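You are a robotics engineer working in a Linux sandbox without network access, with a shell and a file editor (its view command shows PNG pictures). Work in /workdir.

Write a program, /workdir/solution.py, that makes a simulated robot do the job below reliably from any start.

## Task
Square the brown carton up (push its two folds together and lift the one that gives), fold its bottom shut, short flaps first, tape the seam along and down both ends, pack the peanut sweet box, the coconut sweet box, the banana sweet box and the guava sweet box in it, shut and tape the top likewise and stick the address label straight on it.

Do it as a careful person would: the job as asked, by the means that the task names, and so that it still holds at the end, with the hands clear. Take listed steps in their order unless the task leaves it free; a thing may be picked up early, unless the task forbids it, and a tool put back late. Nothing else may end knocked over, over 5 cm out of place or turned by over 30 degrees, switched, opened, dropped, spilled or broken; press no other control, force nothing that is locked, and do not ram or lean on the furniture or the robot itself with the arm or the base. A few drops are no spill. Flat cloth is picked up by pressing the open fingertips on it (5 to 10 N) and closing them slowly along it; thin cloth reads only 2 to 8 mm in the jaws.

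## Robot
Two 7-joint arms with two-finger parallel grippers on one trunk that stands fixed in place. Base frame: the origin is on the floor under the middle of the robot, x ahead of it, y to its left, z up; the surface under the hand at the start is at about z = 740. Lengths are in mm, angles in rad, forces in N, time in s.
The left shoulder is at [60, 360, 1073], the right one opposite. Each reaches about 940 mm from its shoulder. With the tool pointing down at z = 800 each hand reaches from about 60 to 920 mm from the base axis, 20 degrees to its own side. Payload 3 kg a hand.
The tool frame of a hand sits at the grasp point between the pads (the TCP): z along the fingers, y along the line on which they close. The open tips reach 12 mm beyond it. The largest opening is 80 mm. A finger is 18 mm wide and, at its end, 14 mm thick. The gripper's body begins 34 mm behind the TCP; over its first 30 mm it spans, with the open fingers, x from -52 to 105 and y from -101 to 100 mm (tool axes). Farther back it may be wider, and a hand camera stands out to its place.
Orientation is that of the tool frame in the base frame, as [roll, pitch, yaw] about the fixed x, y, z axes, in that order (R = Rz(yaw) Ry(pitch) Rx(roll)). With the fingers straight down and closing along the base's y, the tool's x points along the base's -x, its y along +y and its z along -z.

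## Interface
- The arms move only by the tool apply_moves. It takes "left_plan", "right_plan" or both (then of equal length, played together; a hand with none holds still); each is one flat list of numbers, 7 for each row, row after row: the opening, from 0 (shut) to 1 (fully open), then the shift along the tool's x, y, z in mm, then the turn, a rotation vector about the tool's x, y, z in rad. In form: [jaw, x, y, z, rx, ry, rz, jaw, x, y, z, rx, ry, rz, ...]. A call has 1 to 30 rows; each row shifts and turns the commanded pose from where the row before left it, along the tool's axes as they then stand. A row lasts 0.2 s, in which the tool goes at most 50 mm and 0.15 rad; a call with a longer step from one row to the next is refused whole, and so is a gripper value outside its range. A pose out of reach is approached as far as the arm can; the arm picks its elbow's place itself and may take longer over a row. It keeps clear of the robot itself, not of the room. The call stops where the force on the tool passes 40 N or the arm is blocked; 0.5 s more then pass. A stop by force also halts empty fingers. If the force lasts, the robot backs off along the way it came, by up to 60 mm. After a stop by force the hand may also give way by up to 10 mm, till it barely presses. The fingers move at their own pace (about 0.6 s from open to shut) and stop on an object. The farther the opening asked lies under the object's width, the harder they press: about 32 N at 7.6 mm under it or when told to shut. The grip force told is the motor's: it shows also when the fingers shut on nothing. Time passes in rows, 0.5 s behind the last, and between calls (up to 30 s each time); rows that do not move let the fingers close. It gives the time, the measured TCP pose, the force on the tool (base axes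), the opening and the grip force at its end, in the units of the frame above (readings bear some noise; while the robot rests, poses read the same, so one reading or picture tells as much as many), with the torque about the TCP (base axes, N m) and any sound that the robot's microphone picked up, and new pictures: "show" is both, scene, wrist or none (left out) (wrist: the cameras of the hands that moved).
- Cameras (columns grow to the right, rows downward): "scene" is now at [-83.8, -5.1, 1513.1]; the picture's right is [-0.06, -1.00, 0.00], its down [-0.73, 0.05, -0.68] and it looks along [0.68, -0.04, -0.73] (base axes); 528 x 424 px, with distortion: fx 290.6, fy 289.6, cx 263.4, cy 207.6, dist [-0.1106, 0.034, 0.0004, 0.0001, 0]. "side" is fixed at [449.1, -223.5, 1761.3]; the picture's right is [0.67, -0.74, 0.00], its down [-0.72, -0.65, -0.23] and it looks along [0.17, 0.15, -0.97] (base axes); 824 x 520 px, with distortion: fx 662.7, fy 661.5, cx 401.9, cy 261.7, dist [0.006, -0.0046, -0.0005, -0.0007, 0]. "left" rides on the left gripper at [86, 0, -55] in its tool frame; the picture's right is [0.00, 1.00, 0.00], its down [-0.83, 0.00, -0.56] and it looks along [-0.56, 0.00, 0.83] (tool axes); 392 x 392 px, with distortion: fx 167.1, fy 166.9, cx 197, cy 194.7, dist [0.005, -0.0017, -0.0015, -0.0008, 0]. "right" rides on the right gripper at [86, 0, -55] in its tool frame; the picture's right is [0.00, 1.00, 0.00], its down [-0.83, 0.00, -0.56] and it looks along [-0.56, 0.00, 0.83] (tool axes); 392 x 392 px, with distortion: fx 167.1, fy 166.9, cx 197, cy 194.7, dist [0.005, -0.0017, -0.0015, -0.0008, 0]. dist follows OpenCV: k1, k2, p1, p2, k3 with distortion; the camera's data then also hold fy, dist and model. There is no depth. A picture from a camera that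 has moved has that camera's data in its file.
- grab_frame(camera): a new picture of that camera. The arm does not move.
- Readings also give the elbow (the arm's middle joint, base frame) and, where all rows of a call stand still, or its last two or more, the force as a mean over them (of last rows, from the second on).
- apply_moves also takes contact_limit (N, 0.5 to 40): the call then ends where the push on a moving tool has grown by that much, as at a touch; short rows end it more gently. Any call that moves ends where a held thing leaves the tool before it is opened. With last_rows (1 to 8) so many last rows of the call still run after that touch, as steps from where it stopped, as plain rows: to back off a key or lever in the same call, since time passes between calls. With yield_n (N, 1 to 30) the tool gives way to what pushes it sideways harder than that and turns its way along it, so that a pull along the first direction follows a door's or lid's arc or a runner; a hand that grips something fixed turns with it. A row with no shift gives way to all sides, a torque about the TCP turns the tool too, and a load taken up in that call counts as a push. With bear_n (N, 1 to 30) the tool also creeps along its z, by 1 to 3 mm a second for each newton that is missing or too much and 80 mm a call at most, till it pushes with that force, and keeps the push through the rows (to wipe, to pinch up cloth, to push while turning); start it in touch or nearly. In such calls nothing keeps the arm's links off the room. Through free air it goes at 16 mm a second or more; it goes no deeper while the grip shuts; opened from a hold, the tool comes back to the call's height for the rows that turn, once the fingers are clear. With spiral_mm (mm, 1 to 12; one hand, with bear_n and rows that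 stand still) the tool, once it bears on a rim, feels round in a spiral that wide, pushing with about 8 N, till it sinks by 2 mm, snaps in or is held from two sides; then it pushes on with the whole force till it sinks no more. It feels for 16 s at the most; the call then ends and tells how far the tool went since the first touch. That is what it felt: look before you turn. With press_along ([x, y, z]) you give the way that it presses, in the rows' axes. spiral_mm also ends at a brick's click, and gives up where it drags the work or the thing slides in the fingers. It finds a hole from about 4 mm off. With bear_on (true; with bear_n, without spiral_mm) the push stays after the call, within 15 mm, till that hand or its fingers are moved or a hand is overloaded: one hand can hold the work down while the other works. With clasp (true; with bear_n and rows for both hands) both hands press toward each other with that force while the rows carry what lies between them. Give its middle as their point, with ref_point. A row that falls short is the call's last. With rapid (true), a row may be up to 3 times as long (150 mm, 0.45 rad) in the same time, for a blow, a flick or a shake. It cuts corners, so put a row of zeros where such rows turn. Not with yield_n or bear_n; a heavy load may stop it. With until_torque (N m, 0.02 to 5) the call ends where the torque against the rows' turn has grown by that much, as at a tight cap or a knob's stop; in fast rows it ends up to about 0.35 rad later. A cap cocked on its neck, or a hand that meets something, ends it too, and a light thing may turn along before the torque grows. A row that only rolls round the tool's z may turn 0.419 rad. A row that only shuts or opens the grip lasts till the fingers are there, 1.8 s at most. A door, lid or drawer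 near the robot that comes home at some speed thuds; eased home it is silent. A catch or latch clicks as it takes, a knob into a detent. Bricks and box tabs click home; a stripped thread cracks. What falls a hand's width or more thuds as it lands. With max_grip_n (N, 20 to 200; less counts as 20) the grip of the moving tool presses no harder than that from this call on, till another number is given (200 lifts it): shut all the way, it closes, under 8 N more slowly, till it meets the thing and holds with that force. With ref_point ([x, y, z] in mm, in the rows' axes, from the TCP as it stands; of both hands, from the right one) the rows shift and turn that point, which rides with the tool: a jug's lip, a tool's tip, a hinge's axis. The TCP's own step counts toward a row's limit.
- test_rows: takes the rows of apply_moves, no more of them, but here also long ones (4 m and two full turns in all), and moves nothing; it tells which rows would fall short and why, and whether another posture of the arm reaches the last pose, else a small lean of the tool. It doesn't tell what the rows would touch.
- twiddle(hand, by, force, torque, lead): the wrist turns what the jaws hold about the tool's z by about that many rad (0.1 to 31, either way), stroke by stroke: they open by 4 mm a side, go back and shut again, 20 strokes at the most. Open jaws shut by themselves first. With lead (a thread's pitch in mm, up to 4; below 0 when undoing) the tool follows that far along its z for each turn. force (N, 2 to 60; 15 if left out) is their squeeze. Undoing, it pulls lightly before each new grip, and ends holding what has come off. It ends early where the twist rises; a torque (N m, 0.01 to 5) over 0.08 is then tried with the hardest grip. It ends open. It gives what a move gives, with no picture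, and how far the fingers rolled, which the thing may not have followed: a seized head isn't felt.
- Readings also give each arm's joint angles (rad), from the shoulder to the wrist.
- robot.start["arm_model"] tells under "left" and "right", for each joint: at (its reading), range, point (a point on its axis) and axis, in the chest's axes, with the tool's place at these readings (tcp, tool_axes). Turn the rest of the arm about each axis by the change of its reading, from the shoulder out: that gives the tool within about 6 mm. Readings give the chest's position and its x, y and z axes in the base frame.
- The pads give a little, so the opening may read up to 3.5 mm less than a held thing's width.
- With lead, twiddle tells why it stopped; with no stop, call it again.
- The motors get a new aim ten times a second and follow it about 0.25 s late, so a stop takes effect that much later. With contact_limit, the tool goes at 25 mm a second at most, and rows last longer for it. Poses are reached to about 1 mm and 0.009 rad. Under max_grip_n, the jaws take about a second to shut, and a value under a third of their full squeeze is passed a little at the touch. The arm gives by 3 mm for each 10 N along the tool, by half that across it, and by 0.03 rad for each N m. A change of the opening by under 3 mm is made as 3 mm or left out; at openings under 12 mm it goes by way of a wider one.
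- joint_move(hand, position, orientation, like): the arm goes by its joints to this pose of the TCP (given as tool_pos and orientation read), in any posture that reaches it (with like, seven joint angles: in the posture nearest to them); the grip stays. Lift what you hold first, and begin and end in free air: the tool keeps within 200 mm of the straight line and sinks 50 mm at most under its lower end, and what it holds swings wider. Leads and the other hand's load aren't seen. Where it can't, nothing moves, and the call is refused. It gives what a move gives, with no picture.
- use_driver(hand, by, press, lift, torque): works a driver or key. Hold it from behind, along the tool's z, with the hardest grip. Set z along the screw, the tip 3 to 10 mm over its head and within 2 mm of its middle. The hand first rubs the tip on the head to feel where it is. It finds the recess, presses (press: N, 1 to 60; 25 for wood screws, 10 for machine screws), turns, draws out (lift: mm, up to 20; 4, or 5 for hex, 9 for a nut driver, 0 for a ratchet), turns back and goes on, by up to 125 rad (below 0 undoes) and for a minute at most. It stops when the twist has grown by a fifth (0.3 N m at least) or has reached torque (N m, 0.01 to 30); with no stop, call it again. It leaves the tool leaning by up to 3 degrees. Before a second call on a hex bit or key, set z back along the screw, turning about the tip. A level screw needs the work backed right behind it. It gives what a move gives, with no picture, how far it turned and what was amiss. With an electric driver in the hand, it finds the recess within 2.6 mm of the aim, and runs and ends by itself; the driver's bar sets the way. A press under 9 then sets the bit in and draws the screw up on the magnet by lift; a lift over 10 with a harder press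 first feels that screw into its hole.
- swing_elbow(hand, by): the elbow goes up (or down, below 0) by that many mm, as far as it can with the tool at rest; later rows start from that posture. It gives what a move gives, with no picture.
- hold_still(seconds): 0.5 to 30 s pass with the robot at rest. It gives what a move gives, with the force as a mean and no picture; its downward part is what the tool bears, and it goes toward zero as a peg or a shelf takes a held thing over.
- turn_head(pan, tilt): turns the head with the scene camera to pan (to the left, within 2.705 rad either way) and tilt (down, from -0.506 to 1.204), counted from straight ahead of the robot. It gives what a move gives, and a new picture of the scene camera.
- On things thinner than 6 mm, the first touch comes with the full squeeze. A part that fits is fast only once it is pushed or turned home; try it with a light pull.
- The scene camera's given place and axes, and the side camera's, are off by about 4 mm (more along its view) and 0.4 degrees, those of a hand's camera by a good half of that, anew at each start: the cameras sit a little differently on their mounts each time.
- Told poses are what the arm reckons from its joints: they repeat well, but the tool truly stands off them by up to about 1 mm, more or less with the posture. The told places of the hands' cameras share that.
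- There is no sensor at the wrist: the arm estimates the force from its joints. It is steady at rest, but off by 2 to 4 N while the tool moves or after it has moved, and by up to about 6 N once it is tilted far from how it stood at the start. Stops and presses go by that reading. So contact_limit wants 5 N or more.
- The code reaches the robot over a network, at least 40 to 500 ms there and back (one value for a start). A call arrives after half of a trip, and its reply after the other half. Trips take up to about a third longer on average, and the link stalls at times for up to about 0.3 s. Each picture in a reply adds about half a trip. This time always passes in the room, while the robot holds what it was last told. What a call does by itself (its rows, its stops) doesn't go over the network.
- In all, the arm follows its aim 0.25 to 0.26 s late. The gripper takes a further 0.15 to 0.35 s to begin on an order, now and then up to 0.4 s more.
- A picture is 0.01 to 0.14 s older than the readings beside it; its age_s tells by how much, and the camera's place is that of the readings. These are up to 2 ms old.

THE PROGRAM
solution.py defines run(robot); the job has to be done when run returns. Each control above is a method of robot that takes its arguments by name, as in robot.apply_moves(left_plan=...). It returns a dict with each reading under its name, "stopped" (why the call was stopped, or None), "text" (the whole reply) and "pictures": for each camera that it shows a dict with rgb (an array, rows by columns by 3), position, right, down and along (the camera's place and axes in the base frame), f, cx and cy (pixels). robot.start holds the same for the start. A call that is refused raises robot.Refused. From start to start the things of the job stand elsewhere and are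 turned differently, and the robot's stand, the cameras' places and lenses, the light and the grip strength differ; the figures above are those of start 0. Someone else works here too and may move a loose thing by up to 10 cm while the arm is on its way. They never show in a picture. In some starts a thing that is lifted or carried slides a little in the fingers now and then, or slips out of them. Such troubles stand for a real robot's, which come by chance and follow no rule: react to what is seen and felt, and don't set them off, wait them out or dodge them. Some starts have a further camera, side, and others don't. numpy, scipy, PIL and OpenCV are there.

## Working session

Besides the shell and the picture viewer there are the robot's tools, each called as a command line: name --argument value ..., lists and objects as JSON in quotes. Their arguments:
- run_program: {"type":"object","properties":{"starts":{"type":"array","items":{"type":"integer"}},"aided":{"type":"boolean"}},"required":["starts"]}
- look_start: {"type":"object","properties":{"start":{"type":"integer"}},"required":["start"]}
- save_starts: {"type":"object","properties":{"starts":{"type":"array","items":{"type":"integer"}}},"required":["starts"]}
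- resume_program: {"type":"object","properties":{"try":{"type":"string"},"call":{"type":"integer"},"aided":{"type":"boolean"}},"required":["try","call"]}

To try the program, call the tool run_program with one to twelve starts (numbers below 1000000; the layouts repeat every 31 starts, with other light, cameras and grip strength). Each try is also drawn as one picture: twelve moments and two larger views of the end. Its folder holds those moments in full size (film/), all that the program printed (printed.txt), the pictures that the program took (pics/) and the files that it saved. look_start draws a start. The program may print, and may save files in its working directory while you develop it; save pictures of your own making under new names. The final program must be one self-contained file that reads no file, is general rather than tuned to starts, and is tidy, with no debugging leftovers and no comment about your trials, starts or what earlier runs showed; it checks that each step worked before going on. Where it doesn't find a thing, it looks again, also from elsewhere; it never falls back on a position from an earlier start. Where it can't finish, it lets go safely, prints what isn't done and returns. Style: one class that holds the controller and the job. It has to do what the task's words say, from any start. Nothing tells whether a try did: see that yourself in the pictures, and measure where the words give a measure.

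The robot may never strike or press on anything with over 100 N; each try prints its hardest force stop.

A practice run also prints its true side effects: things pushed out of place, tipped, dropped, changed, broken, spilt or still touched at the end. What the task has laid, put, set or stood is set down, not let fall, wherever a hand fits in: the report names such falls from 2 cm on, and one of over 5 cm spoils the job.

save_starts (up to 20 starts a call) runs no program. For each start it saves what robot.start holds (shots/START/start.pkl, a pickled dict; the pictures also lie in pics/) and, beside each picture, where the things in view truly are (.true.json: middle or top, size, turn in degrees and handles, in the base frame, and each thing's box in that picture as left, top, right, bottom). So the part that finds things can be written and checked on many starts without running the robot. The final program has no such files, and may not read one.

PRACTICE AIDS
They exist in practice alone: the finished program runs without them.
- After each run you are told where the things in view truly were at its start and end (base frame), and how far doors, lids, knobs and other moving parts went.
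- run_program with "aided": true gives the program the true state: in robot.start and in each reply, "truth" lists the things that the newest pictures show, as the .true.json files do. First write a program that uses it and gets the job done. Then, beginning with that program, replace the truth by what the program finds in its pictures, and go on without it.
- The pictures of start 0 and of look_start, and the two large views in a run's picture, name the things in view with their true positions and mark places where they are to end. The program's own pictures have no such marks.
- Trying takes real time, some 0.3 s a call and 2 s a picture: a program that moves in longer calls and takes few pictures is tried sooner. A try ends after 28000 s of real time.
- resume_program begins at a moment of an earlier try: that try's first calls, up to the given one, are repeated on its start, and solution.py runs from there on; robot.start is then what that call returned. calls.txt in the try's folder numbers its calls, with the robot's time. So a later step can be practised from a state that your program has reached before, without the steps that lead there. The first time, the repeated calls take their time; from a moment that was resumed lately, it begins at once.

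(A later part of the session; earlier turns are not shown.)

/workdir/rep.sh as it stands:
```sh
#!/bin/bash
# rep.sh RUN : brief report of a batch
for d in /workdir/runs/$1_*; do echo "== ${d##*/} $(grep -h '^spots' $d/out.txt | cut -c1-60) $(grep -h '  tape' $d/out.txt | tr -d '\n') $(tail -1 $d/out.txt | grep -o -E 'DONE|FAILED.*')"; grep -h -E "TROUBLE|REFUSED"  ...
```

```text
[peanut #565 take_sweet:1519 stopped in row 9 (left hand): the force on the tool changed by as much as w] DONE

start 371: the program ran to its end; ended at 1324 s after 920 calls; force stops 0; side effects: none; picture: runs/122_start371/film.png
truly, at the start (base frame, mm): brown carton middle [544.0, -276.0, 742.0], turned -59.0 degrees; peanut sweet box middle [582.0, -19.0, 759.0], turned 9.0 degrees; brown carton inside top [506.0, -299.0, 818.0], turned -59.0 degrees; coconut sweet box middle [535.0, 253.0, 757.0], turned 151.0 degrees; banana sweet box middle [571.0, 78.0, 755.0], turned 63.0 degrees; guava sweet box middle [674.0, 186.0, 758.0], turned 50.0 degrees; address label middle [696.0, 29.0, 815.0], turned -122.0 degrees; brown carton back wall middle [622.0, -404.0, 751.0], turned to 178.0 degrees (shut 90.0, open 0.0); brown carton back top flap middle [698.0, -357.0, 751.0], turned to 0.0 degrees (shut 90.0, open 0.0); brown carton back bottom flap middle [547.0, -450.0, 751.0], turned to 0.0 degrees (shut 90.0, open 0.0); brown carton left wall middle [529.0, -250.0, 748.0], turned to 2.0 degrees (shut 90.0, open 0.0); brown carton front top flap middle [620.0, -229.0, 742.0], turned to 0.0 degrees (shut 90.0, open 0.0); brown carton front bottom flap middle [469.0, -322.0, 742.0], turned to 0.0 degrees (shut 90.0, open 0.0); brown carton left top flap middle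 [601.0, -206.0, 748.0], turned to 0.0 degrees (shut 90.0, open 0.0); brown carton left bottom flap middle [456.0, -294.0, 748.0], turned to 0.0 degrees (shut 90.0, open 0.0); label feeder middle [725.0, 11.0, 777.0], turned -122.0 degrees
truly, at the end (base frame, mm): brown carton middle [547.0, -126.0, 792.0], turned 1.0 degrees; peanut sweet box middle [602.0, -200.0, 766.0], turned -179.0 degrees; brown carton inside top [549.0, -203.0, 748.0], turned 1.0 degrees; coconut sweet box middle [502.0, -210.0, 764.0], turned -2.0 degrees; banana sweet box middle [604.0, -199.0, 800.0], turned 1.0 degrees; guava sweet box middle [503.0, -203.0, 799.0], turned 1.0 degrees; address label middle [542.0, -161.0, 845.0], turned -88.0 degrees; red tape gun middle [604.0, -636.0, 769.0], turned 7.0 degrees; brown carton back top flap middle [550.0, -242.0, 843.0], turned to 90.2 degrees (shut 90.0, open 0.0); brown carton back wall middle [550.0, -280.0, 792.0], turned to 90.2 degrees (shut 90.0, open 0.0); brown carton left top flap middle [480.0, -204.0, 839.0], turned to 89.9 degrees (shut 90.0, open 0.0); brown carton left wall middle [442.0, -205.0, 792.0], turned to 89.8 degrees (shut 90.0, open 0.0); brown carton right top flap middle [617.0, -202.0, 839.0], turned to 89.9 degrees (shut 90.0, open 0.0); brown carton front top flap middle [548.0, -165.0, 843.0], turned to 90.3 degrees (shut 90.0, open 0.0); brown carton back bottom flap middle [550.0, -242.0, 742.0], turned to 90.0 degrees (shut 90.0, open 0.0); brown carton left bottom flap middle [480.0, -204.0, 745.0], turned to 89.7 degrees (shut 90.0, open 0.0)
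truly, parts that move: brown carton back wall turns from 90 (shut) to 0 (open) degrees: 178 at the start, 45 to 178 on the way, 90.2 at the end; brown carton back top flap turns from 90 (shut) to 0 (open) degrees: 0 at the start, -77.1 to 90.3 on the way, 90.2 at the end; brown carton back bottom flap turns from 90 (shut) to 0 (open) degrees: 0 at the start, -76.7 to 90.3 on the way, 90 at the end; brown carton left wall turns from 90 (shut) to 0 (open) degrees: 2 at the start, 2 to 135 on the way, 89.8 at the end; brown carton front top flap turns from 90 (shut) to 0 (open) degrees: 0 at the start, -76.2 to 90.3 on the way, 90.3 at the end; brown carton front bottom flap turns from 90 (shut) to 0 (open) degrees: 0 at the start, -76 to 90.3 on the way, 90 at the end; brown carton left top flap turns from 90 (shut) to 0 (open) degrees: 0 at the start, 0 to 103.8 on the way, 89.9 at the end; brown carton left bottom flap turns from 90 (shut) to 0 (open) degrees: 0 at the start, 0 to 103.6 on the way, 89.7 at the end
[square_up #86 take_sweet:1517 out of reach: left hand would fall short: row 13, 14, 15, 16, 17, 18, 19, 2] [coconut #556 confirm:792 the coconut has been moved] DONE

start 377: the program ran to its end; ended at 1128 s after 855 calls; force stops 0; side effects: coconut sweet box was let fall 3 cm into its place; picture: runs/122_start377/film.png
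truly, at the start (base frame, mm): peanut sweet box middle [513.0, -55.0, 759.0], turned 126.0 degrees; brown carton inside top [656.0, -224.0, 818.0], turned -109.0 degrees; coconut sweet box middle [555.0, 179.0, 757.0], turned 104.0 degrees; banana sweet box middle [702.0, 153.0, 755.0], turned -32.0 degrees; guava sweet box middle [544.0, 74.0, 758.0], turned -177.0 degrees; address label middle [656.0, -42.0, 815.0], turned -76.0 degrees; label feeder middle [688.0, -34.0, 777.0], turned -76.0 degrees; brown carton back bottom flap middle [564.0, -351.0, 751.0], turned to 0.0 degrees (shut 90.0, open 0.0); brown carton back wall middle [648.0, -381.0, 751.0], turned to 178.0 degrees (shut 90.0, open 0.0); brown carton front bottom flap middle [614.0, -210.0, 742.0], turned to 0.0 degrees (shut 90.0, open 0.0); brown carton left bottom flap middle [627.0, -183.0, 748.0], turned to 0.0 degrees (shut 90.0, open 0.0); brown carton left wall middle [708.0, -211.0, 748.0], turned to 2.0 degrees (shut 90.0, open 0.0); brown carton back top flap middle [732.0, -410.0, 751.0], turned to 0.0 degrees (shut 90.0, open 0.0); brown carton front top flap middle [781.0, -269.0, 742.0], turned to 0.0 degrees (shut 90.0, open 0.0); brown carton left top flap middle [788.0, -239.0, 748.0], turned to 0.0 degrees (shut 90.0, open 0.0); red tape gun middle [703.0, -667.0, 769.0], turned 30.0 degrees
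truly, at the end (base frame, mm): brown carton middle [517.0, -142.0, 792.0], turned 2.0 degrees; peanut sweet box middle [581.0, -219.0, 766.0], turned -179.0 degrees; brown carton inside top [519.0, -219.0, 748.0], turned 2.0 degrees; coconut sweet box middle [471.0, -226.0, 764.0], turned 0.0 degrees; banana sweet box middle [575.0, -214.0, 800.0], turned 1.0 degrees; guava sweet box middle [472.0, -219.0, 799.0], turned 1.0 degrees; address label middle [511.0, -178.0, 845.0], turned -89.0 degrees; brown carton back top flap middle [521.0, -258.0, 843.0], turned to 90.3 degrees (shut 90.0, open 0.0); brown carton back wall middle [522.0, -296.0, 792.0], turned to 90.2 degrees (shut 90.0, open 0.0); brown carton left top flap middle [451.0, -221.0, 839.0], turned to 89.9 degrees (shut 90.0, open 0.0); brown carton left wall middle [413.0, -222.0, 792.0], turned to 89.8 degrees (shut 90.0, open 0.0); brown carton right top flap middle [588.0, -217.0, 839.0], turned to 89.9 degrees (shut 90.0, open 0.0); brown carton front top flap middle [518.0, -180.0, 843.0], turned to 90.3 degrees (shut 90.0, open 0.0); brown carton back bottom flap middle [521.0, -258.0, 742.0], turned to 90.0 degrees (shut 90.0, open 0.0); brown carton left bottom flap middle [451.0, -221.0, 745.0], turned to 89.7 degrees (shut 90.0, open 0.0); red tape gun middle [705.0, -671.0, 769.0], turned 30.0 degrees
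truly, parts that move: brown carton back bottom flap turns from 90 (shut) to 0 (open) degrees: 0 at the start, -77.2 to 90.3 on the way, 90 at the end; brown carton back wall turns from 90 (shut) to 0 (open) degrees: 178 at the start, 45 to 178 on the way, 90.2 at the end; brown carton front bottom flap turns from 90 (shut) to 0 (open) degrees: 0 at the start, -76.6 to 90.3 on the way, 90 at the end; brown carton left bottom flap turns from 90 (shut) to 0 (open) degrees: 0 at the start, 0 to 105.2 on the way, 89.7 at the end; brown carton left wall turns from 90 (shut) to 0 (open) degrees: 2 at the start, 2 to 135 on the way, 89.8 at the end; brown carton back top flap turns from 90 (shut) to 0 (open) degrees: 0 at the start, -76.6 to 90.3 on the way, 90.3 at the end; brown carton front top flap turns from 90 (shut) to 0 (open) degrees: 0 at the start, -75.2 to 90.3 on the way, 90.3 at the end; brown carton left top flap turns from 90 (shut) to 0 (open) degrees: 0 at the start, 0 to 102.3 on the way, 89.9 at the end
[spread_flaps #178 check_carton:846 the flaps do not stand as they should] [peanut #423 take_sweet:1525 stopped in row 5 (left hand): the held thing left the tool] [banana #529 take_sweet:1525 stopped in row 5 (left hand): the held thing left the tool] DONE

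start 358: the program ran to its end; ended at 1084 s after 826 calls; force stops 0; side effects: none; picture: runs/122_start358/film.png
truly, at the start (base frame, mm): brown carton middle [700.0, -205.0, 742.0], turned -90.0 degrees; peanut sweet box middle [586.0, -20.0, 759.0], turned -135.0 degrees; brown carton inside top [655.0, -205.0, 818.0], turned -90.0 degrees; coconut sweet box middle [555.0, 154.0, 757.0], turned -177.0 degrees; banana sweet box middle [702.0, -22.0, 755.0], turned -149.0 degrees; guava sweet box middle [708.0, 204.0, 758.0], turned -72.0 degrees; address label middle [813.0, 60.0, 815.0], turned -90.0 degrees; brown carton back bottom flap middle [611.0, -355.0, 751.0], turned to 0.0 degrees (shut 90.0, open 0.0); brown carton front bottom flap middle [611.0, -205.0, 742.0], turned to 0.0 degrees (shut 90.0, open 0.0); brown carton left bottom flap middle [615.0, -175.0, 748.0], turned to 0.0 degrees (shut 90.0, open 0.0); brown carton back wall middle [700.0, -355.0, 751.0], turned to 178.0 degrees (shut 90.0, open 0.0); brown carton left wall middle [700.0, -175.0, 748.0], turned to 2.0 degrees (shut 90.0, open 0.0); brown carton back top flap middle [789.0, -355.0, 751.0], turned to 0.0 degrees (shut 90.0, open 0.0); label feeder middle [846.0, 60.0, 777.0], turned -90.0 degrees
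truly, at the end (base frame, mm): brown carton middle [618.0, -54.0, 792.0], turned 0.0 degrees; peanut sweet box middle [675.0, -127.0, 766.0], turned 2.0 degrees; brown carton inside top [619.0, -131.0, 748.0], turned 0.0 degrees; coconut sweet box middle [568.0, -136.0, 764.0], turned 3.0 degrees; banana sweet box middle [672.0, -126.0, 800.0], turned -179.0 degrees; guava sweet box middle [571.0, -129.0, 799.0], turned -179.0 degrees; address label middle [609.0, -89.0, 845.0], turned -89.0 degrees; red tape gun middle [715.0, -616.0, 769.0], turned 10.0 degrees
truly, parts that move: brown carton back bottom flap turns from 90 (shut) to 0 (open) degrees: 0 at the start, -75.8 to 90.2 on the way, 90 at the end; brown carton front bottom flap turns from 90 (shut) to 0 (open) degrees: 0 at the start, -75.4 to 90.3 on the way, 90 at the end; brown carton left bottom flap turns from 90 (shut) to 0 (open) degrees: 0 at the start, 0 to 105.9 on the way, 89.7 at the end; brown carton back wall turns from 90 (shut) to 0 (open) degrees: 178 at the start, 45 to 178 on the way, 90.2 at the end; brown carton left wall turns from 90 (shut) to 0 (open) degrees: 2 at the start, 2 to 135 on the way, 89.8 at the end; brown carton back top flap turns from 90 (shut) to 0 (open) degrees: 0 at the start, -76.6 to 90.3 on the way, 90.3 at the end; brown carton right wall turns from 90 (shut) to 0 (open) degrees: 2 at the start, 2 to 135 on the way, 89.8 at the end; brown carton right top flap turns from 90 (shut) to 0 (open) degrees: -0 at the start, -0.1 to 103.1 on the way, 90 at the end
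[square_up #73 take_sweet:1525 stopped in row 6 (left hand): the held thing left the tool] [banana #513 put_sweet:1574 stopped in row 6 (left hand): the held thing left the tool] DONE

start 359: the program ran to its end; ended at 1484 s after 815 calls; force stops 0; side effects: none; picture: runs/122_start359/film.png
truly, at the start (base frame, mm): brown carton middle [668.0, -228.0, 742.0], turned -99.0 degrees; peanut sweet box middle [759.0, 198.0, 759.0], turned -154.0 degrees; brown carton inside top [624.0, -221.0, 818.0], turned -99.0 degrees; coconut sweet box middle [548.0, 120.0, 757.0], turned -39.0 degrees; banana sweet box middle [626.0, 13.0, 755.0], turned 144.0 degrees; guava sweet box middle [549.0, 215.0, 758.0], turned -170.0 degrees; address label middle [813.0, 60.0, 815.0], turned -90.0 degrees; brown carton back bottom flap middle [556.0, -362.0, 751.0], turned to 0.0 degrees (shut 90.0, open 0.0); brown carton back wall middle [644.0, -376.0, 751.0], turned to 178.0 degrees (shut 90.0, open 0.0); brown carton front bottom flap middle [580.0, -214.0, 742.0], turned to 0.0 degrees (shut 90.0, open 0.0); brown carton left bottom flap middle [589.0, -185.0, 748.0], turned to 0.0 degrees (shut 90.0, open 0.0); brown carton left wall middle [673.0, -198.0, 748.0], turned to 2.0 degrees (shut 90.0, open 0.0); brown carton back top flap middle [732.0, -390.0, 751.0], turned to 0.0 degrees (shut 90.0, open 0.0); brown carton front top flap middle [755.0, -242.0, 742.0], turned to 0.0 degrees (shut 90.0, open 0.0); brown carton left top flap middle [756.0, -212.0, 748.0], turned to 0.0 degrees (shut 90.0, open 0.0); red tape gun middle [714.0, -616.0, 769.0], turned 10.0 degrees
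truly, at the end (base frame, mm): brown carton middle [583.0, -97.0, 792.0], turned 1.0 degrees; peanut sweet box middle [646.0, -174.0, 766.0], turned -179.0 degrees; brown carton inside top [585.0, -174.0, 748.0], turned 1.0 degrees; coconut sweet box middle [537.0, -183.0, 764.0], turned -179.0 degrees; banana sweet box middle [640.0, -172.0, 800.0], turned -179.0 degrees; address label middle [577.0, -134.0, 845.0], turned -88.0 degrees; brown carton back top flap middle [586.0, -213.0, 843.0], turned to 90.2 degrees (shut 90.0, open 0.0); brown carton back wall middle [587.0, -251.0, 792.0], turned to 90.2 degrees (shut 90.0, open 0.0); brown carton left top flap middle [516.0, -176.0, 839.0], turned to 89.9 degrees (shut 90.0, open 0.0); red tape gun middle [718.0, -622.0, 769.0], turned 10.0 degrees; brown carton left wall middle [478.0, -177.0, 792.0], turned to 89.8 degrees (shut 90.0, open 0.0)
truly, parts that move: brown carton back bottom flap turns from 90 (shut) to 0 (open) degrees: 0 at the start, -76.5 to 90.3 on the way, 90 at the end; brown carton back wall turns from 90 (shut) to 0 (open) degrees: 178 at the start, 45 to 178 on the way, 90.2 at the end; brown carton front bottom flap turns from 90 (shut) to 0 (open) degrees: 0 at the start, -75.9 to 90.3 on the way, 90 at the end; brown carton left bottom flap turns from 90 (shut) to 0 (open) degrees: 0 at the start, 0 to 104.6 on the way, 89.7 at the end; brown carton left wall turns from 90 (shut) to 0 (open) degrees: 2 at the start, 2 to 135 on the way, 89.8 at the end; brown carton back top flap turns from 90 (shut) to 0 (open) degrees: 0 at the start, -76.2 to 90.3 on the way, 90.2 at the end; brown carton front top flap turns from 90 (shut) to 0 (open) degrees: 0 at the start, -75.8 to 90.3 on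 the way, 90.3 at the end; brown carton left top flap turns from 90 (shut) to 0 (open) degrees: 0 at the start, 0 to 102 on the way, 89.9 at the end
DONE

start 360: the program ran to its end; ended at 1493 s after 929 calls; force stops 1, the hardest at 40 N; side effects: none; picture: runs/122_start360/film.png
truly, at the start (base frame, mm): brown carton middle [726.0, -192.0, 742.0], turned -88.0 degrees; peanut sweet box middle [595.0, 27.0, 759.0], turned 65.0 degrees; brown carton inside top [682.0, -194.0, 818.0], turned -88.0 degrees; coconut sweet box middle [565.0, 163.0, 757.0], turned -75.0 degrees; banana sweet box middle [680.0, 24.0, 755.0], turned -88.0 degrees; guava sweet box middle [692.0, 195.0, 758.0], turned -98.0 degrees; address label middle [762.0, 45.0, 815.0], turned -97.0 degrees; brown carton front bottom flap middle [638.0, -195.0, 742.0], turned to 0.0 degrees (shut 90.0, open 0.0); brown carton left bottom flap middle [641.0, -165.0, 748.0], turned to 0.0 degrees (shut 90.0, open 0.0); brown carton back bottom flap middle [643.0, -345.0, 751.0], turned to 0.0 degrees (shut 90.0, open 0.0); label feeder middle [795.0, 40.0, 777.0], turned -97.0 degrees; brown carton left wall middle [725.0, -162.0, 748.0], turned to 2.0 degrees (shut 90.0, open 0.0); brown carton back wall middle [731.0, -342.0, 751.0], turned to 178.0 degrees (shut 90.0, open 0.0); brown carton left top flap middle [810.0, -160.0, 748.0], turned to 0.0 degrees (shut 90.0, open 0.0); brown carton front top flap middle [815.0, -189.0, 742.0], turned to 0.0 degrees (shut 90.0, open 0.0); brown carton back top flap middle [820.0, -339.0, 751.0], turned to 0.0 degrees (shut 90.0, open 0.0)
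truly, at the end (base frame, mm): brown carton middle [590.0, -77.0, 792.0], turned 0.0 degrees; peanut sweet box middle [651.0, -152.0, 766.0], turned 1.0 degrees; brown carton inside top [591.0, -154.0, 748.0], turned 0.0 degrees; coconut sweet box middle [545.0, -153.0, 764.0], turned -178.0 degrees; banana sweet box middle [647.0, -150.0, 800.0], turned 1.0 degrees; guava sweet box middle [545.0, -150.0, 799.0], turned 180.0 degrees; address label middle [583.0, -112.0, 845.0], turned -89.0 degrees; brown carton back top flap middle [592.0, -193.0, 843.0], turned to 90.2 degrees (shut 90.0, open 0.0); brown carton back wall middle [592.0, -231.0, 792.0], turned to 90.1 degrees (shut 90.0, open 0.0); brown carton left top flap middle [523.0, -155.0, 839.0], turned to 89.9 degrees (shut 90.0, open 0.0)
truly, parts that move: brown carton front bottom flap turns from 90 (shut) to 0 (open) degrees: 0 at the start, -76.6 to 90.3 on the way, 90 at the end; brown carton left bottom flap turns from 90 (shut) to 0 (open) degrees: 0 at the start, 0 to 105.9 on the way, 89.7 at the end; brown carton back bottom flap turns from 90 (shut) to 0 (open) degrees: 0 at the start, -76.8 to 90.3 on the way, 90 at the end; brown carton left wall turns from 90 (shut) to 0 (open) degrees: 2 at the start, 2 to 135 on the way, 89.9 at the end; brown carton back wall turns from 90 (shut) to 0 (open) degrees: 178 at the start, 45 to 178 on the way, 90.1 at the end; brown carton left top flap turns from 90 (shut) to 0 (open) degrees: 0 at the start, 0 to 102.6 on the way, 89.9 at the end; brown carton front top flap turns from 90 (shut) to 0 (open) degrees: 0 at the start, -75.7 to 90.3 on the way, 90.3 at the end; brown carton back top flap turns from 90 (shut) to 0 (open) degrees: 0 at the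 start, -76.9 to 90.3 on the way, 90.2 at the end
[square_up #75 bear:530 stopped in row 2 (left hand): the force on the tool passed its limit at 40 ] [tape #301 take_gun:1333 stopped in row 7 (right hand): the held thing left the tool] [tape2 #682 take_gun:1333 stopped in row 19 (right hand): the held thing left the tool] DONE

start 361: the program ran to its end; ended at 1092 s after 812 calls; force stops 0; side effects: peanut sweet box was let fall 2 cm into its place; coconut sweet box was let fall 2 cm into its place; picture: runs/122_start361/film.png
truly, at the start (base frame, mm): brown carton middle [701.0, -321.0, 742.0], turned -98.0 degrees; peanut sweet box middle [642.0, -98.0, 759.0], turned -86.0 degrees; brown carton inside top [657.0, -314.0, 818.0], turned -98.0 degrees; coconut sweet box middle [558.0, 207.0, 757.0], turned 64.0 degrees; banana sweet box middle [528.0, -105.0, 755.0], turned -70.0 degrees; guava sweet box middle [612.0, 55.0, 758.0], turned 163.0 degrees; address label middle [788.0, -42.0, 815.0], turned -85.0 degrees; brown carton front bottom flap middle [613.0, -308.0, 742.0], turned to 0.0 degrees (shut 90.0, open 0.0); brown carton back bottom flap middle [591.0, -456.0, 751.0], turned to 0.0 degrees (shut 90.0, open 0.0); brown carton left bottom flap middle [621.0, -279.0, 748.0], turned to 0.0 degrees (shut 90.0, open 0.0); brown carton left wall middle [705.0, -291.0, 748.0], turned to 2.0 degrees (shut 90.0, open 0.0); brown carton back wall middle [679.0, -469.0, 751.0], turned to 178.0 degrees (shut 90.0, open 0.0); label feeder middle [821.0, -39.0, 777.0], turned -85.0 degrees
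truly, at the end (base frame, mm): brown carton middle [560.0, -114.0, 792.0], turned 0.0 degrees; peanut sweet box middle [614.0, -196.0, 766.0], turned 178.0 degrees; brown carton inside top [560.0, -191.0, 748.0], turned 0.0 degrees; coconut sweet box middle [510.0, -196.0, 764.0], turned 1.0 degrees; banana sweet box middle [619.0, -189.0, 800.0], turned 0.0 degrees; guava sweet box middle [512.0, -191.0, 799.0], turned 0.0 degrees; address label middle [550.0, -153.0, 846.0], turned -90.0 degrees; brown carton back top flap middle [560.0, -229.0, 843.0], turned to 90.3 degrees (shut 90.0, open 0.0); brown carton back wall middle [560.0, -268.0, 792.0], turned to 90.2 degrees (shut 90.0, open 0.0); brown carton left top flap middle [491.0, -190.0, 839.0], turned to 89.9 degrees (shut 90.0, open 0.0); red tape gun middle [671.0, -669.0, 769.0], turned 11.0 degrees; brown carton left wall middle [453.0, -190.0, 792.0], turned to 89.8 degrees (shut 90.0, open 0.0); brown carton right top flap middle [629.0, -191.0, 839.0], turned to 89.9 degrees (shut 90.0, open 0.0); brown carton front top flap middle [560.0, -152.0, 843.0], turned to 90.3 degrees (shut 90.0, open 0.0)
truly, parts that move: brown carton front bottom flap turns from 90 (shut) to 0 (open) degrees: 0 at the start, -76.1 to 90.3 on the way, 90 at the end; brown carton back bottom flap turns from 90 (shut) to 0 (open) degrees: 0 at the start, -79.1 to 90.3 on the way, 90 at the end; brown carton left bottom flap turns from 90 (shut) to 0 (open) degrees: 0 at the start, 0 to 105.7 on the way, 89.7 at the end; brown carton left wall turns from 90 (shut) to 0 (open) degrees: 2 at the start, 2 to 135 on the way, 89.8 at the end; brown carton back wall turns from 90 (shut) to 0 (open) degrees: 178 at the start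, 45 to 178 on the way, 90.2 at the end; brown carton back top flap turns from 90 (shut) to 0 (open) degrees: 0 at the start, -77 to 90.3 on the way, 90.3 at the end; brown carton right wall turns from 90 (shut) to 0 (open) degrees: 2 at the start, 2 to 135 on the way, 89.8 at the end; brown carton right bottom flap turns from 90 (shut) to 0 (open) degrees: -0 at the start, -0 to 104 on the way, 89.8 at the end
DONE

start 362: the program ran to its end; ended at 1260 s after 877 calls; force stops 0; side effects: coconut sweet box was let fall 3 cm into its place; picture: runs/122_start362/film.png
truly, at the start (base frame, mm): brown carton middle [563.0, -313.0, 742.0], turned -25.0 degrees; peanut sweet box middle [594.0, -37.0, 759.0], turned 121.0 degrees; brown carton inside top [544.0, -354.0, 818.0], turned -25.0 degrees; coconut sweet box middle [498.0, 162.0, 757.0], turned -109.0 degrees; banana sweet box middle [452.0, -155.0, 755.0], turned -73.0 degrees; guava sweet box middle [656.0, 189.0, 758.0], turned 141.0 degrees; address label middle [770.0, 45.0, 815.0], turned -61.0 degrees; brown carton left bottom flap middle [500.0, -377.0, 748.0], turned to 0.0 degrees (shut 90.0, open 0.0); brown carton left wall middle [536.0, -300.0, 748.0], turned to 2.0 degrees (shut 90.0, open 0.0); brown carton front bottom flap middle [525.0, -394.0, 742.0], turned to 0.0 degrees (shut 90.0, open 0.0); brown carton left top flap middle [572.0, -223.0, 748.0], turned to 0.0 degrees (shut 90.0, open 0.0); brown carton back bottom flap middle [661.0, -457.0, 751.0], turned to 0.0 degrees (shut 90.0, open 0.0); brown carton front top flap middle [601.0, -233.0, 742.0], turned to 0.0 degrees (shut 90.0, open 0.0); brown carton back wall middle [699.0, -377.0, 751.0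], turned to 178.0 degrees (shut 90.0, open 0.0); brown carton back top flap middle [737.0, -297.0, 751.0], turned to 0.0 degrees (shut 90.0, open 0.0); red tape gun middle [624.0, -630.0, 769.0], turned 18.0 degrees
truly, at the end (base frame, mm): brown carton middle [533.0, -142.0, 792.0], turned 0.0 degrees; peanut sweet box middle [595.0, -220.0, 766.0], turned -180.0 degrees; brown carton inside top [532.0, -218.0, 748.0], turned 0.0 degrees; coconut sweet box middle [481.0, -224.0, 764.0], turned -179.0 degrees; banana sweet box middle [586.0, -220.0, 800.0], turned 0.0 degrees; guava sweet box middle [484.0, -216.0, 799.0], turned -1.0 degrees; address label middle [521.0, -180.0, 845.0], turned -89.0 degrees; brown carton back top flap middle [532.0, -257.0, 843.0], turned to 90.3 degrees (shut 90.0, open 0.0); brown carton back wall middle [532.0, -295.0, 792.0], turned to 90.1 degrees (shut 90.0, open 0.0); brown carton left top flap middle [464.0, -218.0, 839.0], turned to 89.9 degrees (shut 90.0, open 0.0); red tape gun middle [625.0, -633.0, 769.0], turned 18.0 degrees; brown carton left wall middle [426.0, -218.0, 792.0], turned to 89.9 degrees (shut 90.0, open 0.0); brown carton right top flap middle [601.0, -219.0, 839.0], turned to 89.9 degrees (shut 90.0, open 0.0); brown carton front top flap middle [532.0, -180.0, 843.0], turned to 90.3 degrees (shut 90.0, open 0.0); brown carton back bottom flap middle [532.0, -257.0, 742.0], turned to 90.0 degrees (shut 90.0, open 0.0); brown carton left bottom flap middle [464.0, -218.0, 745.0], turned to 89.7 degrees (shut 90.0, open 0.0)
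truly, parts that move: brown carton left bottom flap turns from 90 (shut) to 0 (open) degrees: 0 at the start, 0 to 102 on the way, 89.7 at the end; brown carton left wall turns from 90 (shut) to 0 (open) degrees: 2 at the start, 2 to 135 on the way, 89.9 at the end; brown carton front bottom flap turns from 90 (shut) to 0 (open) degrees: 0 at the start, -73.8 to 90.3 on the way, 90 at the end; brown carton left top flap turns from 90 (shut) to 0 (open) degrees: 0 at the start, 0 to 103 on the way, 89.9 at the end; brown carton back bottom flap turns from 90 (shut) to 0 (open) degrees: 0 at the start, -75.9 to 90.3 on the way, 90 at the end; brown carton front top flap turns from 90 (shut) to 0 (open) degrees: 0 at the start, -75.3 to 90.3 on the way, 90.3 at the end; brown carton back wall turns from 90 (shut) to 0 (open) degrees: 178 at the start, 45 to 178 on the way, 90.1 at the end; brown carton back top flap turns from 90 (shut) to 0 (open) degrees: 0 at the start, -77.3 to 90.3 on the way, 90.3 at the end
[guava #581 take_sweet:1525 stopped in row 8 (left hand): the held thing left the tool] DONE

start 363: the program ran to its end; ended at 1186 s after 788 calls; force stops 0; side effects: coconut sweet box was let fall 2 cm into its place; picture: runs/122_start363/film.png
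truly, at the start (base frame, mm): brown carton middle [556.0, -105.0, 742.0], turned -90.0 degrees; peanut sweet box middle [448.0, 73.0, 759.0], turned -55.0 degrees; brown carton inside top [512.0, -105.0, 818.0], turned -90.0 degrees; coconut sweet box middle [478.0, 246.0, 757.0], turned -126.0 degrees; banana sweet box middle [556.0, 143.0, 755.0], turned -169.0 degrees; guava sweet box middle [770.0, 1.0, 758.0], turned 15.0 degrees; address label middle [713.0, 110.0, 815.0], turned -90.0 degrees; brown carton back bottom flap middle [466.0, -255.0, 751.0], turned to 0.0 degrees (shut 90.0, open 0.0); brown carton back wall middle [555.0, -255.0, 751.0], turned to 178.0 degrees (shut 90.0, open 0.0); brown carton front bottom flap middle [467.0, -105.0, 742.0], turned to 0.0 degrees (shut 90.0, open 0.0); brown carton left bottom flap middle [472.0, -75.0, 748.0], turned to 0.0 degrees (shut 90.0, open 0.0); brown carton left wall middle [556.0, -75.0, 748.0], turned to 2.0 degrees (shut 90.0, open 0.0); brown carton back top flap middle [644.0, -256.0, 751.0], turned to 0.0 degrees (shut 90.0, open 0.0); brown carton front top flap middle [645.0, -106.0, 742.0], turned to 0.0 degrees (shut 90.0, open 0.0); brown carton left top flap middle [641.0, -76.0, 748.0], turned to 0.0 degrees (shut 90.0, open 0.0); label feeder middle [746.0, 110.0, 777.0], turned -90.0 degrees
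truly, at the end (base frame, mm): brown carton middle [562.0, -112.0, 792.0], turned 1.0 degrees; peanut sweet box middle [619.0, -191.0, 766.0], turned -1.0 degrees; coconut sweet box middle [515.0, -194.0, 764.0], turned 180.0 degrees; banana sweet box middle [619.0, -186.0, 800.0], turned -180.0 degrees; guava sweet box middle [516.0, -187.0, 799.0], turned 180.0 degrees; address label middle [557.0, -146.0, 845.0], turned -88.0 degrees; red tape gun middle [615.0, -569.0, 769.0], turned 9.0 degrees; brown carton back top flap middle [564.0, -227.0, 843.0], turned to 90.3 degrees (shut 90.0, open 0.0); brown carton back wall middle [565.0, -265.0, 792.0], turned to 90.2 degrees (shut 90.0, open 0.0); brown carton left top flap middle [495.0, -189.0, 839.0], turned to 89.9 degrees (shut 90.0, open 0.0); brown carton left wall middle [457.0, -190.0, 792.0], turned to 89.8 degrees (shut 90.0, open 0.0); brown carton right top flap middle [632.0, -188.0, 839.0], turned to 89.9 degrees (shut 90.0, open 0.0)
truly, parts that move: brown carton back bottom flap turns from 90 (shut) to 0 (open) degrees: 0 at the start, -76.1 to 90.3 on the way, 90 at the end; brown carton back wall turns from 90 (shut) to 0 (open) degrees: 178 at the start, 45 to 178 on the way, 90.2 at the end; brown carton front bottom flap turns from 90 (shut) to 0 (open) degrees: 0 at the start, -75.2 to 90.3 on the way, 90 at the end; brown carton left bottom flap turns from 90 (shut) to 0 (open) degrees: 0 at the start, 0 to 103.3 on the way, 89.7 at the end; brown carton left wall turns from 90 (shut) to 0 (open) degrees: 2 at the start, 2 to 135 on the way, 89.8 at the end; brown carton back top flap turns from 90 (shut) to 0 (open) degrees: 0 at the start, -76.5 to 90.3 on the way, 90.3 at the end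; brown carton front top flap turns from 90 (shut) to 0 (open) degrees: 0 at the start, -75.3 to 90.3 on the way, 90.3 at the end; brown carton left top flap turns from 90 (shut) to 0 (open) degrees: 0 at the start, 0 to 102.8 on the way, 89.9 at the end
DONE

start 364: the program ran to its end; ended at 1136 s after 788 calls; force stops 0; side effects: none; picture: runs/122_start364/film.png
truly, at the start (base frame, mm): brown carton middle [719.0, -199.0, 742.0], turned -73.0 degrees; peanut sweet box middle [564.0, -46.0, 759.0], turned -106.0 degrees; brown carton inside top [676.0, -212.0, 818.0], turned -73.0 degrees; coconut sweet box middle [621.0, 314.0, 757.0], turned 111.0 degrees; banana sweet box middle [640.0, 90.0, 755.0], turned -68.0 degrees; guava sweet box middle [780.0, 295.0, 758.0], turned 87.0 degrees; address label middle [832.0, 93.0, 815.0], turned -69.0 degrees; brown carton left bottom flap middle [629.0, -196.0, 748.0], turned to 0.0 degrees (shut 90.0, open 0.0); brown carton front bottom flap middle [634.0, -225.0, 742.0], turned to 0.0 degrees (shut 90.0, open 0.0); brown carton back bottom flap middle [678.0, -369.0, 751.0], turned to 0.0 degrees (shut 90.0, open 0.0); brown carton left wall middle [710.0, -170.0, 748.0], turned to 2.0 degrees (shut 90.0, open 0.0); brown carton back wall middle [763.0, -342.0, 751.0], turned to 178.0 degrees (shut 90.0, open 0.0); brown carton left top flap middle [791.0, -145.0, 748.0], turned to 0.0 degrees (shut 90.0, open 0.0); brown carton front top flap middle [804.0, -173.0, 742.0], turned to 0.0 degrees (shut 90.0, open 0.0); brown carton back top flap middle [848.0, -316.0, 751.0], turned to 0.0 degrees (shut 90.0, open 0.0)
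truly, at the end (base frame, mm): brown carton middle [618.0, -54.0, 792.0], turned 0.0 degrees; peanut sweet box middle [677.0, -138.0, 766.0], turned -1.0 degrees; brown carton inside top [618.0, -131.0, 748.0], turned 0.0 degrees; coconut sweet box middle [571.0, -141.0, 764.0], turned -1.0 degrees; banana sweet box middle [676.0, -133.0, 800.0], turned 0.0 degrees; guava sweet box middle [570.0, -132.0, 799.0], turned 0.0 degrees; address label middle [611.0, -94.0, 845.0], turned -89.0 degrees; brown carton back wall middle [619.0, -208.0, 792.0], turned to 90.2 degrees (shut 90.0, open 0.0)
truly, parts that move: brown carton left bottom flap turns from 90 (shut) to 0 (open) degrees: 0 at the start, 0 to 106.4 on the way, 89.7 at the end; brown carton front bottom flap turns from 90 (shut) to 0 (open) degrees: 0 at the start, -75.3 to 90.3 on the way, 90 at the end; brown carton back bottom flap turns from 90 (shut) to 0 (open) degrees: 0 at the start, -76.6 to 90.2 on the way, 90 at the end; brown carton left wall turns from 90 (shut) to 0 (open) degrees: 2 at the start, 2 to 135 on the way, 89.8 at the end; brown carton back wall turns from 90 (shut) to 0 (open) degrees: 178 at the start, 45 to 178 on the way, 90.2 at the end; brown carton left top flap turns from 90 (shut) to 0 (open) degrees: 0 at the start, 0 to 102.1 on the way, 89.9 at the end; brown carton front top flap turns from 90 (shut) to 0 (open) degrees: 0 at the start, -75.8 to 90.3 on the way, 90.3 at the end; brown carton back top flap turns from 90 (shut) to 0 (open) degrees: 0 at the start, -76 to 90.3 on the way, 90.3 at the end
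DONE
```

```bash
cd /workdir; ./rep.sh 122 3 | cut -c1-200; for s in 365 396 367 371 377; do echo $s; sed -n '/STEP stand_up/,/STEP spread_flaps/p' runs/122_start$s/out.txt | grep fit_carton | cut -c1-110; done
```

```text
== 122_start358 spots [ 664. -240.] [ 619. -135.] edge 504.0 ['peanut', 'ban   tape True rrrrrrrrrrrrrrs  tape True rrrrrrrrrrrrrrrs DONE
TROUBLE 73 take_sweet:1525<set_aside:1551 row 6 (left hand): the held thing left the tool
TROUBLE 513 put_sweet:1574<pack:1601 row 6 (left hand): the held thing left the tool
== 122_start359 spots [ 623. -280.] [ 588. -180.] edge 488.0 []   tape True rrrrrrrrrrrrrrs  tape True rrrrrrrrrrrrrrrs DONE
== 122_start360 spots [ 602. -280.] [ 592. -165.] edge 492.0 []   tape True rrrrrrrrrrrrrrs  tape True rrrrrrrrrrrrrs DONE
TROUBLE 75 bear:530<press:549 row 2 (left hand): force at 40 N 
TROUBLE 301 take_gun:1333<take_gun:1844 row 7 (right hand): the held thing left the tool
TROUBLE 682 take_gun:1333<take_gun:1844 row 19 (right hand): the held thing left the tool
== 122_start361 spots [ 608. -300.] [ 563. -195.] edge 448.0 ['peanut', 'ban   tape True rrrrrrrrrrrrrrrs  tape True rrrrrrrrrrrrrrrs DONE
== 122_start362 spots [ 564. -280.] [ 535. -225.] edge 404.0 ['peanut', 'ban   tape True rrrrrrrrrrrrrrs  tape True rrrrrrrrrrrrrs DONE
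TROUBLE 581 take_sweet:1525<pack:1598 row 8 (left hand): the held thing left the tool
== 122_start363 spots [ 581. -200.] [ 565. -195.] edge 396.0 []   tape True rrrrrrrrrrrrrrrs  tape True rrrrrrrrrrrrrrrs DONE
== 122_start364 spots [ 664. -240.] [ 619. -135.] edge 504.0 ['peanut']   tape True rrrrrrrrrrrrrrs  tape True rrrrrrrrrrrrrrrs DONE
== 122_start365 spots [ 440. -120.] [ 505. -165.] edge 248.0 ['peanut', 'ban   tape False rrrrrrrrrrr  tape False rrrrrrrrrrrr  tape True rrrrrrrrrrrrrr  tape True rrrrrrrrrrrrrrrsrs DONE
TROUBLE 425 tape:1434<persist:1720 the tape does not come off the gun
TROUBLE 553 tape:1434<persist:1720 the tape does not come off the gun
== 122_start367 spots [ 440. -300.] [ 505. -210.] edge 248.0 ['banana']   tape True rrrrrrrrrrrrrrs  tape True rrrrrrrrrrrrrrs DONE
TROUBLE 565 take_sweet:1519<pack:1598 row 9 (left hand): the force on the tool changed by as much as was asked; the commanded pose now lies on the row
== 122_start371 spots [ 560. -280.] [ 550. -210.] edge 400.0 ['peanut']   tape True rrrrrrrrrrrrrrs  tape True rrrrrrrrrrrrrrs DONE
TROUBLE 86 take_sweet:1517<set_aside:1551 out of reach: left hand would fall short: row 13, 14, 15, 16, 17, 18, 19, 20, 21, 22, 23, 24, 25, 26 (row 13
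TROUBLE 556 confirm:792<take_sweet:1520 the coconut has been moved
== 122_start377 spots [ 575. -340.] [ 525. -225.] edge 440.0 ['peanut']   tape True rrrrrrrrrrrrrrs  tape True rrrrrrrrrrrrrs DONE
TROUBLE 178 check_carton:846<spread_flaps:1125 the flaps do not stand as they should
TROUBLE 423 take_sweet:1525<pack:1598 row 5 (left hand): the held thing left the tool
TROUBLE 529 take_sweet:1525<pack:1598 row 5 (left hand): the held thing left the tool
== 122_start396 spots [ 440. -120.] [ 505. -180.] edge 256.0 ['peanut', 'ban   tape True rrrrrrrrrrrrrs  tape True rrrrrrrrrrrrrrs DONE
TROUBLE 771 put_gun_down:1367<tape:1427 row 6 (right hand): the held thing left the tool
365
  #200 fit_carton:821<fit_carton:1827 card [ 451.2 -176.8  -85.8   88.5] 0.88
  #200 fit_carton:821<fit_carton:1827 card [ 409.5 -176.9  -89.2] 0.63
  #229 fit_carton:821<fit_carton:1827 card [ 577.1 -156.6  -91.2   89.5] 0.89
  #229 fit_carton:821<fit_carton:1827 card [ 535.  -153.4  -90.3] 0.63
  #257 fit_carton:821<fit_carton:1827 card [ 532.1 -162.2 -221.6   87.6] 0.53
  #257 fit_carton:821<fit_carton:1827 card [ 492.8 -164.5   -3.3] 0.89
396
  #218 fit_carton:821<fit_carton:1827 card [ 450.5 -174.6  -87.    89.9] 0.90
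  #218 fit_carton:821<fit_carton:1827 card [ 408.4 -175.2  -89.8] 0.64
  #247 fit_carton:821<fit_carton:1827 card [ 576.1 -171.2  -90.4   89.6] 0.92
  #247 fit_carton:821<fit_carton:1827 card [ 534.1 -169.4  -90.6] 0.64
  #275 fit_carton:821<fit_carton:1827 card [ 517.8 -177.1 -182.1   81.5] 0.43
  #275 fit_carton:821<fit_carton:1827 card [ 506.  -180.7   -0.8] 0.90
367
  #164 fit_carton:821<fit_carton:1827 card [ 438.9 -355.   -89.5   87.5] 0.89
  #164 fit_carton:821<fit_carton:1827 card [ 397.8 -352.9  -89.3] 0.63
  #191 fit_carton:821<fit_carton:1827 card [ 499.7 -338.5  -95.5   97. ] 0.93
  #191 fit_carton:821<fit_carton:1827 card [ 491.7 -372.9  -92.2] 0.65
  #198 fit_carton:821<fit_carton:1827 card [ 500.7 -338.5  -94.8   92.5] 0.91
  #198 fit_carton:821<fit_carton:1827 card [ 458.8 -339.4  -91.3] 0.61
  #227 fit_carton:821<fit_carton:1827 card [ 521.5 -335.7  -97.6   97.1] 0.93
  #227 fit_carton:821<fit_carton:1827 card [ 510.3 -367.3  -92.5] 0.63
  #234 fit_carton:821<fit_carton:1827 card [ 522.2 -333.5  -96.    94.7] 0.91
  #234 fit_carton:821<fit_carton:1827 card [ 480.9 -335.2  -91.6] 0.60
  #261 fit_carton:821<fit_carton:1827 card [ 539.3 -334.8  -99.4   94.5] 0.94
  #261 fit_carton:821<fit_carton:1827 card [ 537.  -353.5  -99.7] 0.63
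  #268 fit_carton:821<fit_carton:1827 card [ 540.4 -326.   -97.6   95.4] 0.90
  #268 fit_carton:821<fit_carton:1827 card [ 505.9 -329.6  -96.3] 0.60
  #297 fit_carton:821<fit_carton:1827 card [ 556.1 -328.4 -103.3   92.7] 0.94
  #297 fit_carton:821<fit_carton:1827 card [ 555.4 -344.5 -102.7] 0.63
  #304 fit_carton:821<fit_carton:1827 card [ 558.9 -319.4 -102.    94.9] 0.90
  #304 fit_carton:821<fit_carton:1827 card [ 522.8 -318.9  -97.4] 0.60
  #328 fit_carton:821<fit_carton:1827 card [ 507.3 -204.9 -181.8   83.1] 0.43
  #328 fit_carton:821<fit_carton:1827 card [ 497.4 -218.6   -1.6] 0.89
371
  #271 fit_carton:821<fit_carton:1827 card [ 565.3 -334.8  -85.1   90.5] 0.88
  #271 fit_carton:821<fit_carton:1827 card [ 523.3 -333.7  -88.4] 0.64
  #298 fit_carton:821<fit_carton:1827 card [ 559.7 -207.1 -180.8   79.9] 0.41
  #298 fit_carton:821<fit_carton:1827 card [ 546.4 -209.8   -0.7] 0.89
377
  #143 fit_carton:821<fit_carton:1827 card [ 580.4 -393.2  -86.6   89.7] 0.88
  #143 fit_carton:821<fit_carton:1827 card [ 538.8 -390.6  -89.3] 0.61
  #167 fit_carton:821<fit_carton:1827 card [ 532.4 -226.2 -180.3   82.7] 0.42
  #167 fit_carton:821<fit_carton:1827 card [ 522.6 -224.8   -0.2] 0.88
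```

```bash
cd /workdir && grep -E "run_tape|take_gun" runs/122_start365/moves.txt | cut -c1-170 | sed -n '4,21p;66,90p'; sed -n '/STEP spread_flaps call/,/STEP fold_short/p' runs/122_start377/out.txt | cut -c1-150
```

```text
345 t=595 take_gun:1333<take_gun:1844 r[ 631 -477  941] F[ 4.9 -2.8 -5. ] g22.1 
355 t=604 take_gun:1335<take_gun:1844 r[ 632 -476  980] F[ 6.3 -2.1 -5.2] g22.1 
358 t=609 run_tape:1389<run_tape:1847 r[ 633 -170 1055] F[ 5.9 -0.7 -5.9] g22.1 
360 t=612 run_tape:1391<run_tape:1847 r[ 612 -171 1059] F[10.2 -1.7 -5.5] g22.4 rip
362 t=615 run_tape:1391<run_tape:1847 r[ 611 -170 1107] F[ 7.5 -3.2 -3.5] g22.4 
364 t=618 run_tape:1392<run_tape:1847 r[ 606 -170 1115] F[ 5.9 -3.  -5.8] g22.1 
366 t=622 run_tape:1393<run_tape:1847 r[ 545 -168 1115] F[ 8.3 -1.   7.5] g22.1 rip rip
368 t=627 run_tape:1396<run_tape:1847 l[ 496 -103  942] F[-1.6  2.7 -0.6] g79.9 
370 t=630 run_tape:1397<run_tape:1847 l[ 496 -104  933] F[-5.   3.5 18.2] g79.9 
374 t=644 run_tape:1398<run_tape:1847 r[ 278 -163 1074] F[ 5.4 -3.3  0. ] g23.1 rip rip rip rip rip rip rip rip
380 t=649 run_tape:1407<run_tape:1847 r[ 250 -163 1058] F[ 7.1 -2.7 -3.7] g22.4 
382 t=651 run_tape:1409<run_tape:1847 r[ 252 -162 1049] F[ 5.9 -2.4 -5.2] g22.4 
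384 t=653 run_tape:1411<run_tape:1847 r[ 260 -162 1043] F[ 1.3 -2.8 -4.6] g22.4 
386 t=656 run_tape:1411<run_tape:1847 r[ 260 -162 1019] F[ 2.  -2.7 -3.1] g22.4 
388 t=660 run_tape:1409<run_tape:1847 r[ 251 -163 1049] F[ 5.8 -2.6 -5.9] g22.4 
390 t=662 run_tape:1411<run_tape:1847 r[ 262 -163 1042] F[ 2.3 -1.3 -4.1] g22.4 
392 t=664 run_tape:1411<run_tape:1847 r[ 262 -163 1018] F[ 3.6 -1.3 -4. ] g22.4 
394 t=668 run_tape:1409<run_tape:1847 r[ 252 -164 1050] F[ 5.9 -3.7 -5.2] g22.4 
644 t=1030 run_tape:1411<run_tape:1847 r[ 267 -163 1042] F[ 0.2 -0.6 -4.5] g23.1 
646 t=1033 run_tape:1411<run_tape:1847 r[ 267 -164 1018] F[ 1.8 -2.1 -4.5] g23.1 
648 t=1036 run_tape:1409<run_tape:1847 r[ 256 -163 1048] F[ 5.5 -4.5 -4.9] g23.1 
650 t=1039 run_tape:1411<run_tape:1847 r[ 269 -164 1042] F[ 1.6 -2.2 -4.9] g23.1 
652 t=1041 run_tape:1411<run_tape:1847 r[ 269 -165 1018] F[ 0.9 -2.7 -5.1] g23.4 
654 t=1045 run_tape:1409<run_tape:1847 r[ 256 -164 1049] F[ 5.8 -2.5 -5.6] g23.4 
656 t=1048 run_tape:1411<run_tape:1847 r[ 272 -165 1041] F[ 2.5 -1.9 -4.6] g23.8 rip
658 t=1050 run_tape:1411<run_tape:1847 r[ 272 -164 1017] F[ 3.1 -1.6 -4.3] g23.8 
660 t=1053 run_tape:1414<run_tape:1847 r[ 248 -165 1018] F[ 6.4 -2.6 -4.7] g23.8 
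662 t=1056 run_tape:1415<run_tape:1847 l[ 500   43 1033] F[ 0.9 -0.8  0.5] g79.9 r[ 355 -167 1163] F[ 6.3 -2.1 -4.1] g23.4 
954 t=1572 grip_gun:1194<take_gun:1330 r[ 464 -518  820] F[ 1.9 -2.5  0.5] g47.9 
957 t=1576 grip_gun:1196<take_gun:1330 r[ 464 -518  776] F[ 1.2 -2.4 -1. ] g47.9 
960 t=1579 grip_gun:1199<take_gun:1330 r[ 464 -519  775] F[ 1.1 -2.9  1.7] g22.1 
964 t=1590 take_gun:1333<take_gun:1844 r[ 631 -476  940] F[ 6.4 -1.8 -5.6] g22.1 
976 t=1600 take_gun:1335<take_gun:1844 r[ 632 -476  979] F[ 6.  -3.  -5.7] g22.1 
979 t=1606 run_tape:1389<run_tape:1847 r[ 645 -169  982] F[ 7.4 -4.8 -5.4] g22.1 
981 t=1609 run_tape:1391<run_tape:1847 r[ 622 -170  986] F[10.5 -2.9 -5.4] g22.4 rip
983 t=1612 run_tape:1391<run_tape:1847 r[ 622 -170 1033] F[ 9.2 -2.2 -2.5] g22.4 rip
985 t=1615 run_tape:1392<run_tape:1847 r[ 620 -170 1042] F[ 7.1 -2.1 -4.9] g22.1 rip
987 t=1619 run_tape:1393<run_tape:1847 r[ 558 -168 1041] F[ 8.8 -3.  13.1] g22.1 rip rip
989 t=1624 run_tape:1396<run_tape:1847 l[ 505 -106  868] F[-0.7  2.1 -0.2] g79.9 
991 t=1627 run_tape:1397<run_tape:1847 l[ 505 -105  859] F[-4.5  6.3 17.4] g79.9 
995 t=1641 run_tape:1398<run_tape:1847 r[ 292 -169 1002] F[ 5.1 -2.6 -0.4] g22.8 rip rip rip rip rip rip rip rip
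998 t=1648 run_tape:1407<run_tape:1847 r[ 228 -169  946] F[ 5.8 -3.3 -4.2] g22.1 
1000 t=1650 run_tape:1409<run_tape:1847 r[ 231 -170  939] F[ 6.1 -3.5 -4.2] g22.1 
STEP spread_flaps call 167 t 212
  #178 fit_carton:821<fit_carton:1827 card [ 520.3 -224.8   -0.   -44.5    9.6   64.1    4.6] 0.91
TROUBLE 178 check_carton:846<spread_flaps:1125 the flaps do not stand as they should
    left [ 452.2  -29.8 1140.7] [0.649, -0.25, 0.098, 2.339, 0.539, 0.574, -0.857]
    right [ 453.1 -419.8 1140.5] [-0.017, -0.546, -0.333, 2.473, 0.459, 1.201, -1.698]
  #200 fit_carton:821<fit_carton:1827 card [ 520.8 -224.5   -0.4  -45.1  -47.7    5.5    4.5] 0.90
  #211 fit_carton:821<fit_carton:1827 card [ 520.8 -223.9   -0.7  -47.8  -47.4    6.1    4.8] 0.90
STEP fold_short_flaps call 211 t 261
```

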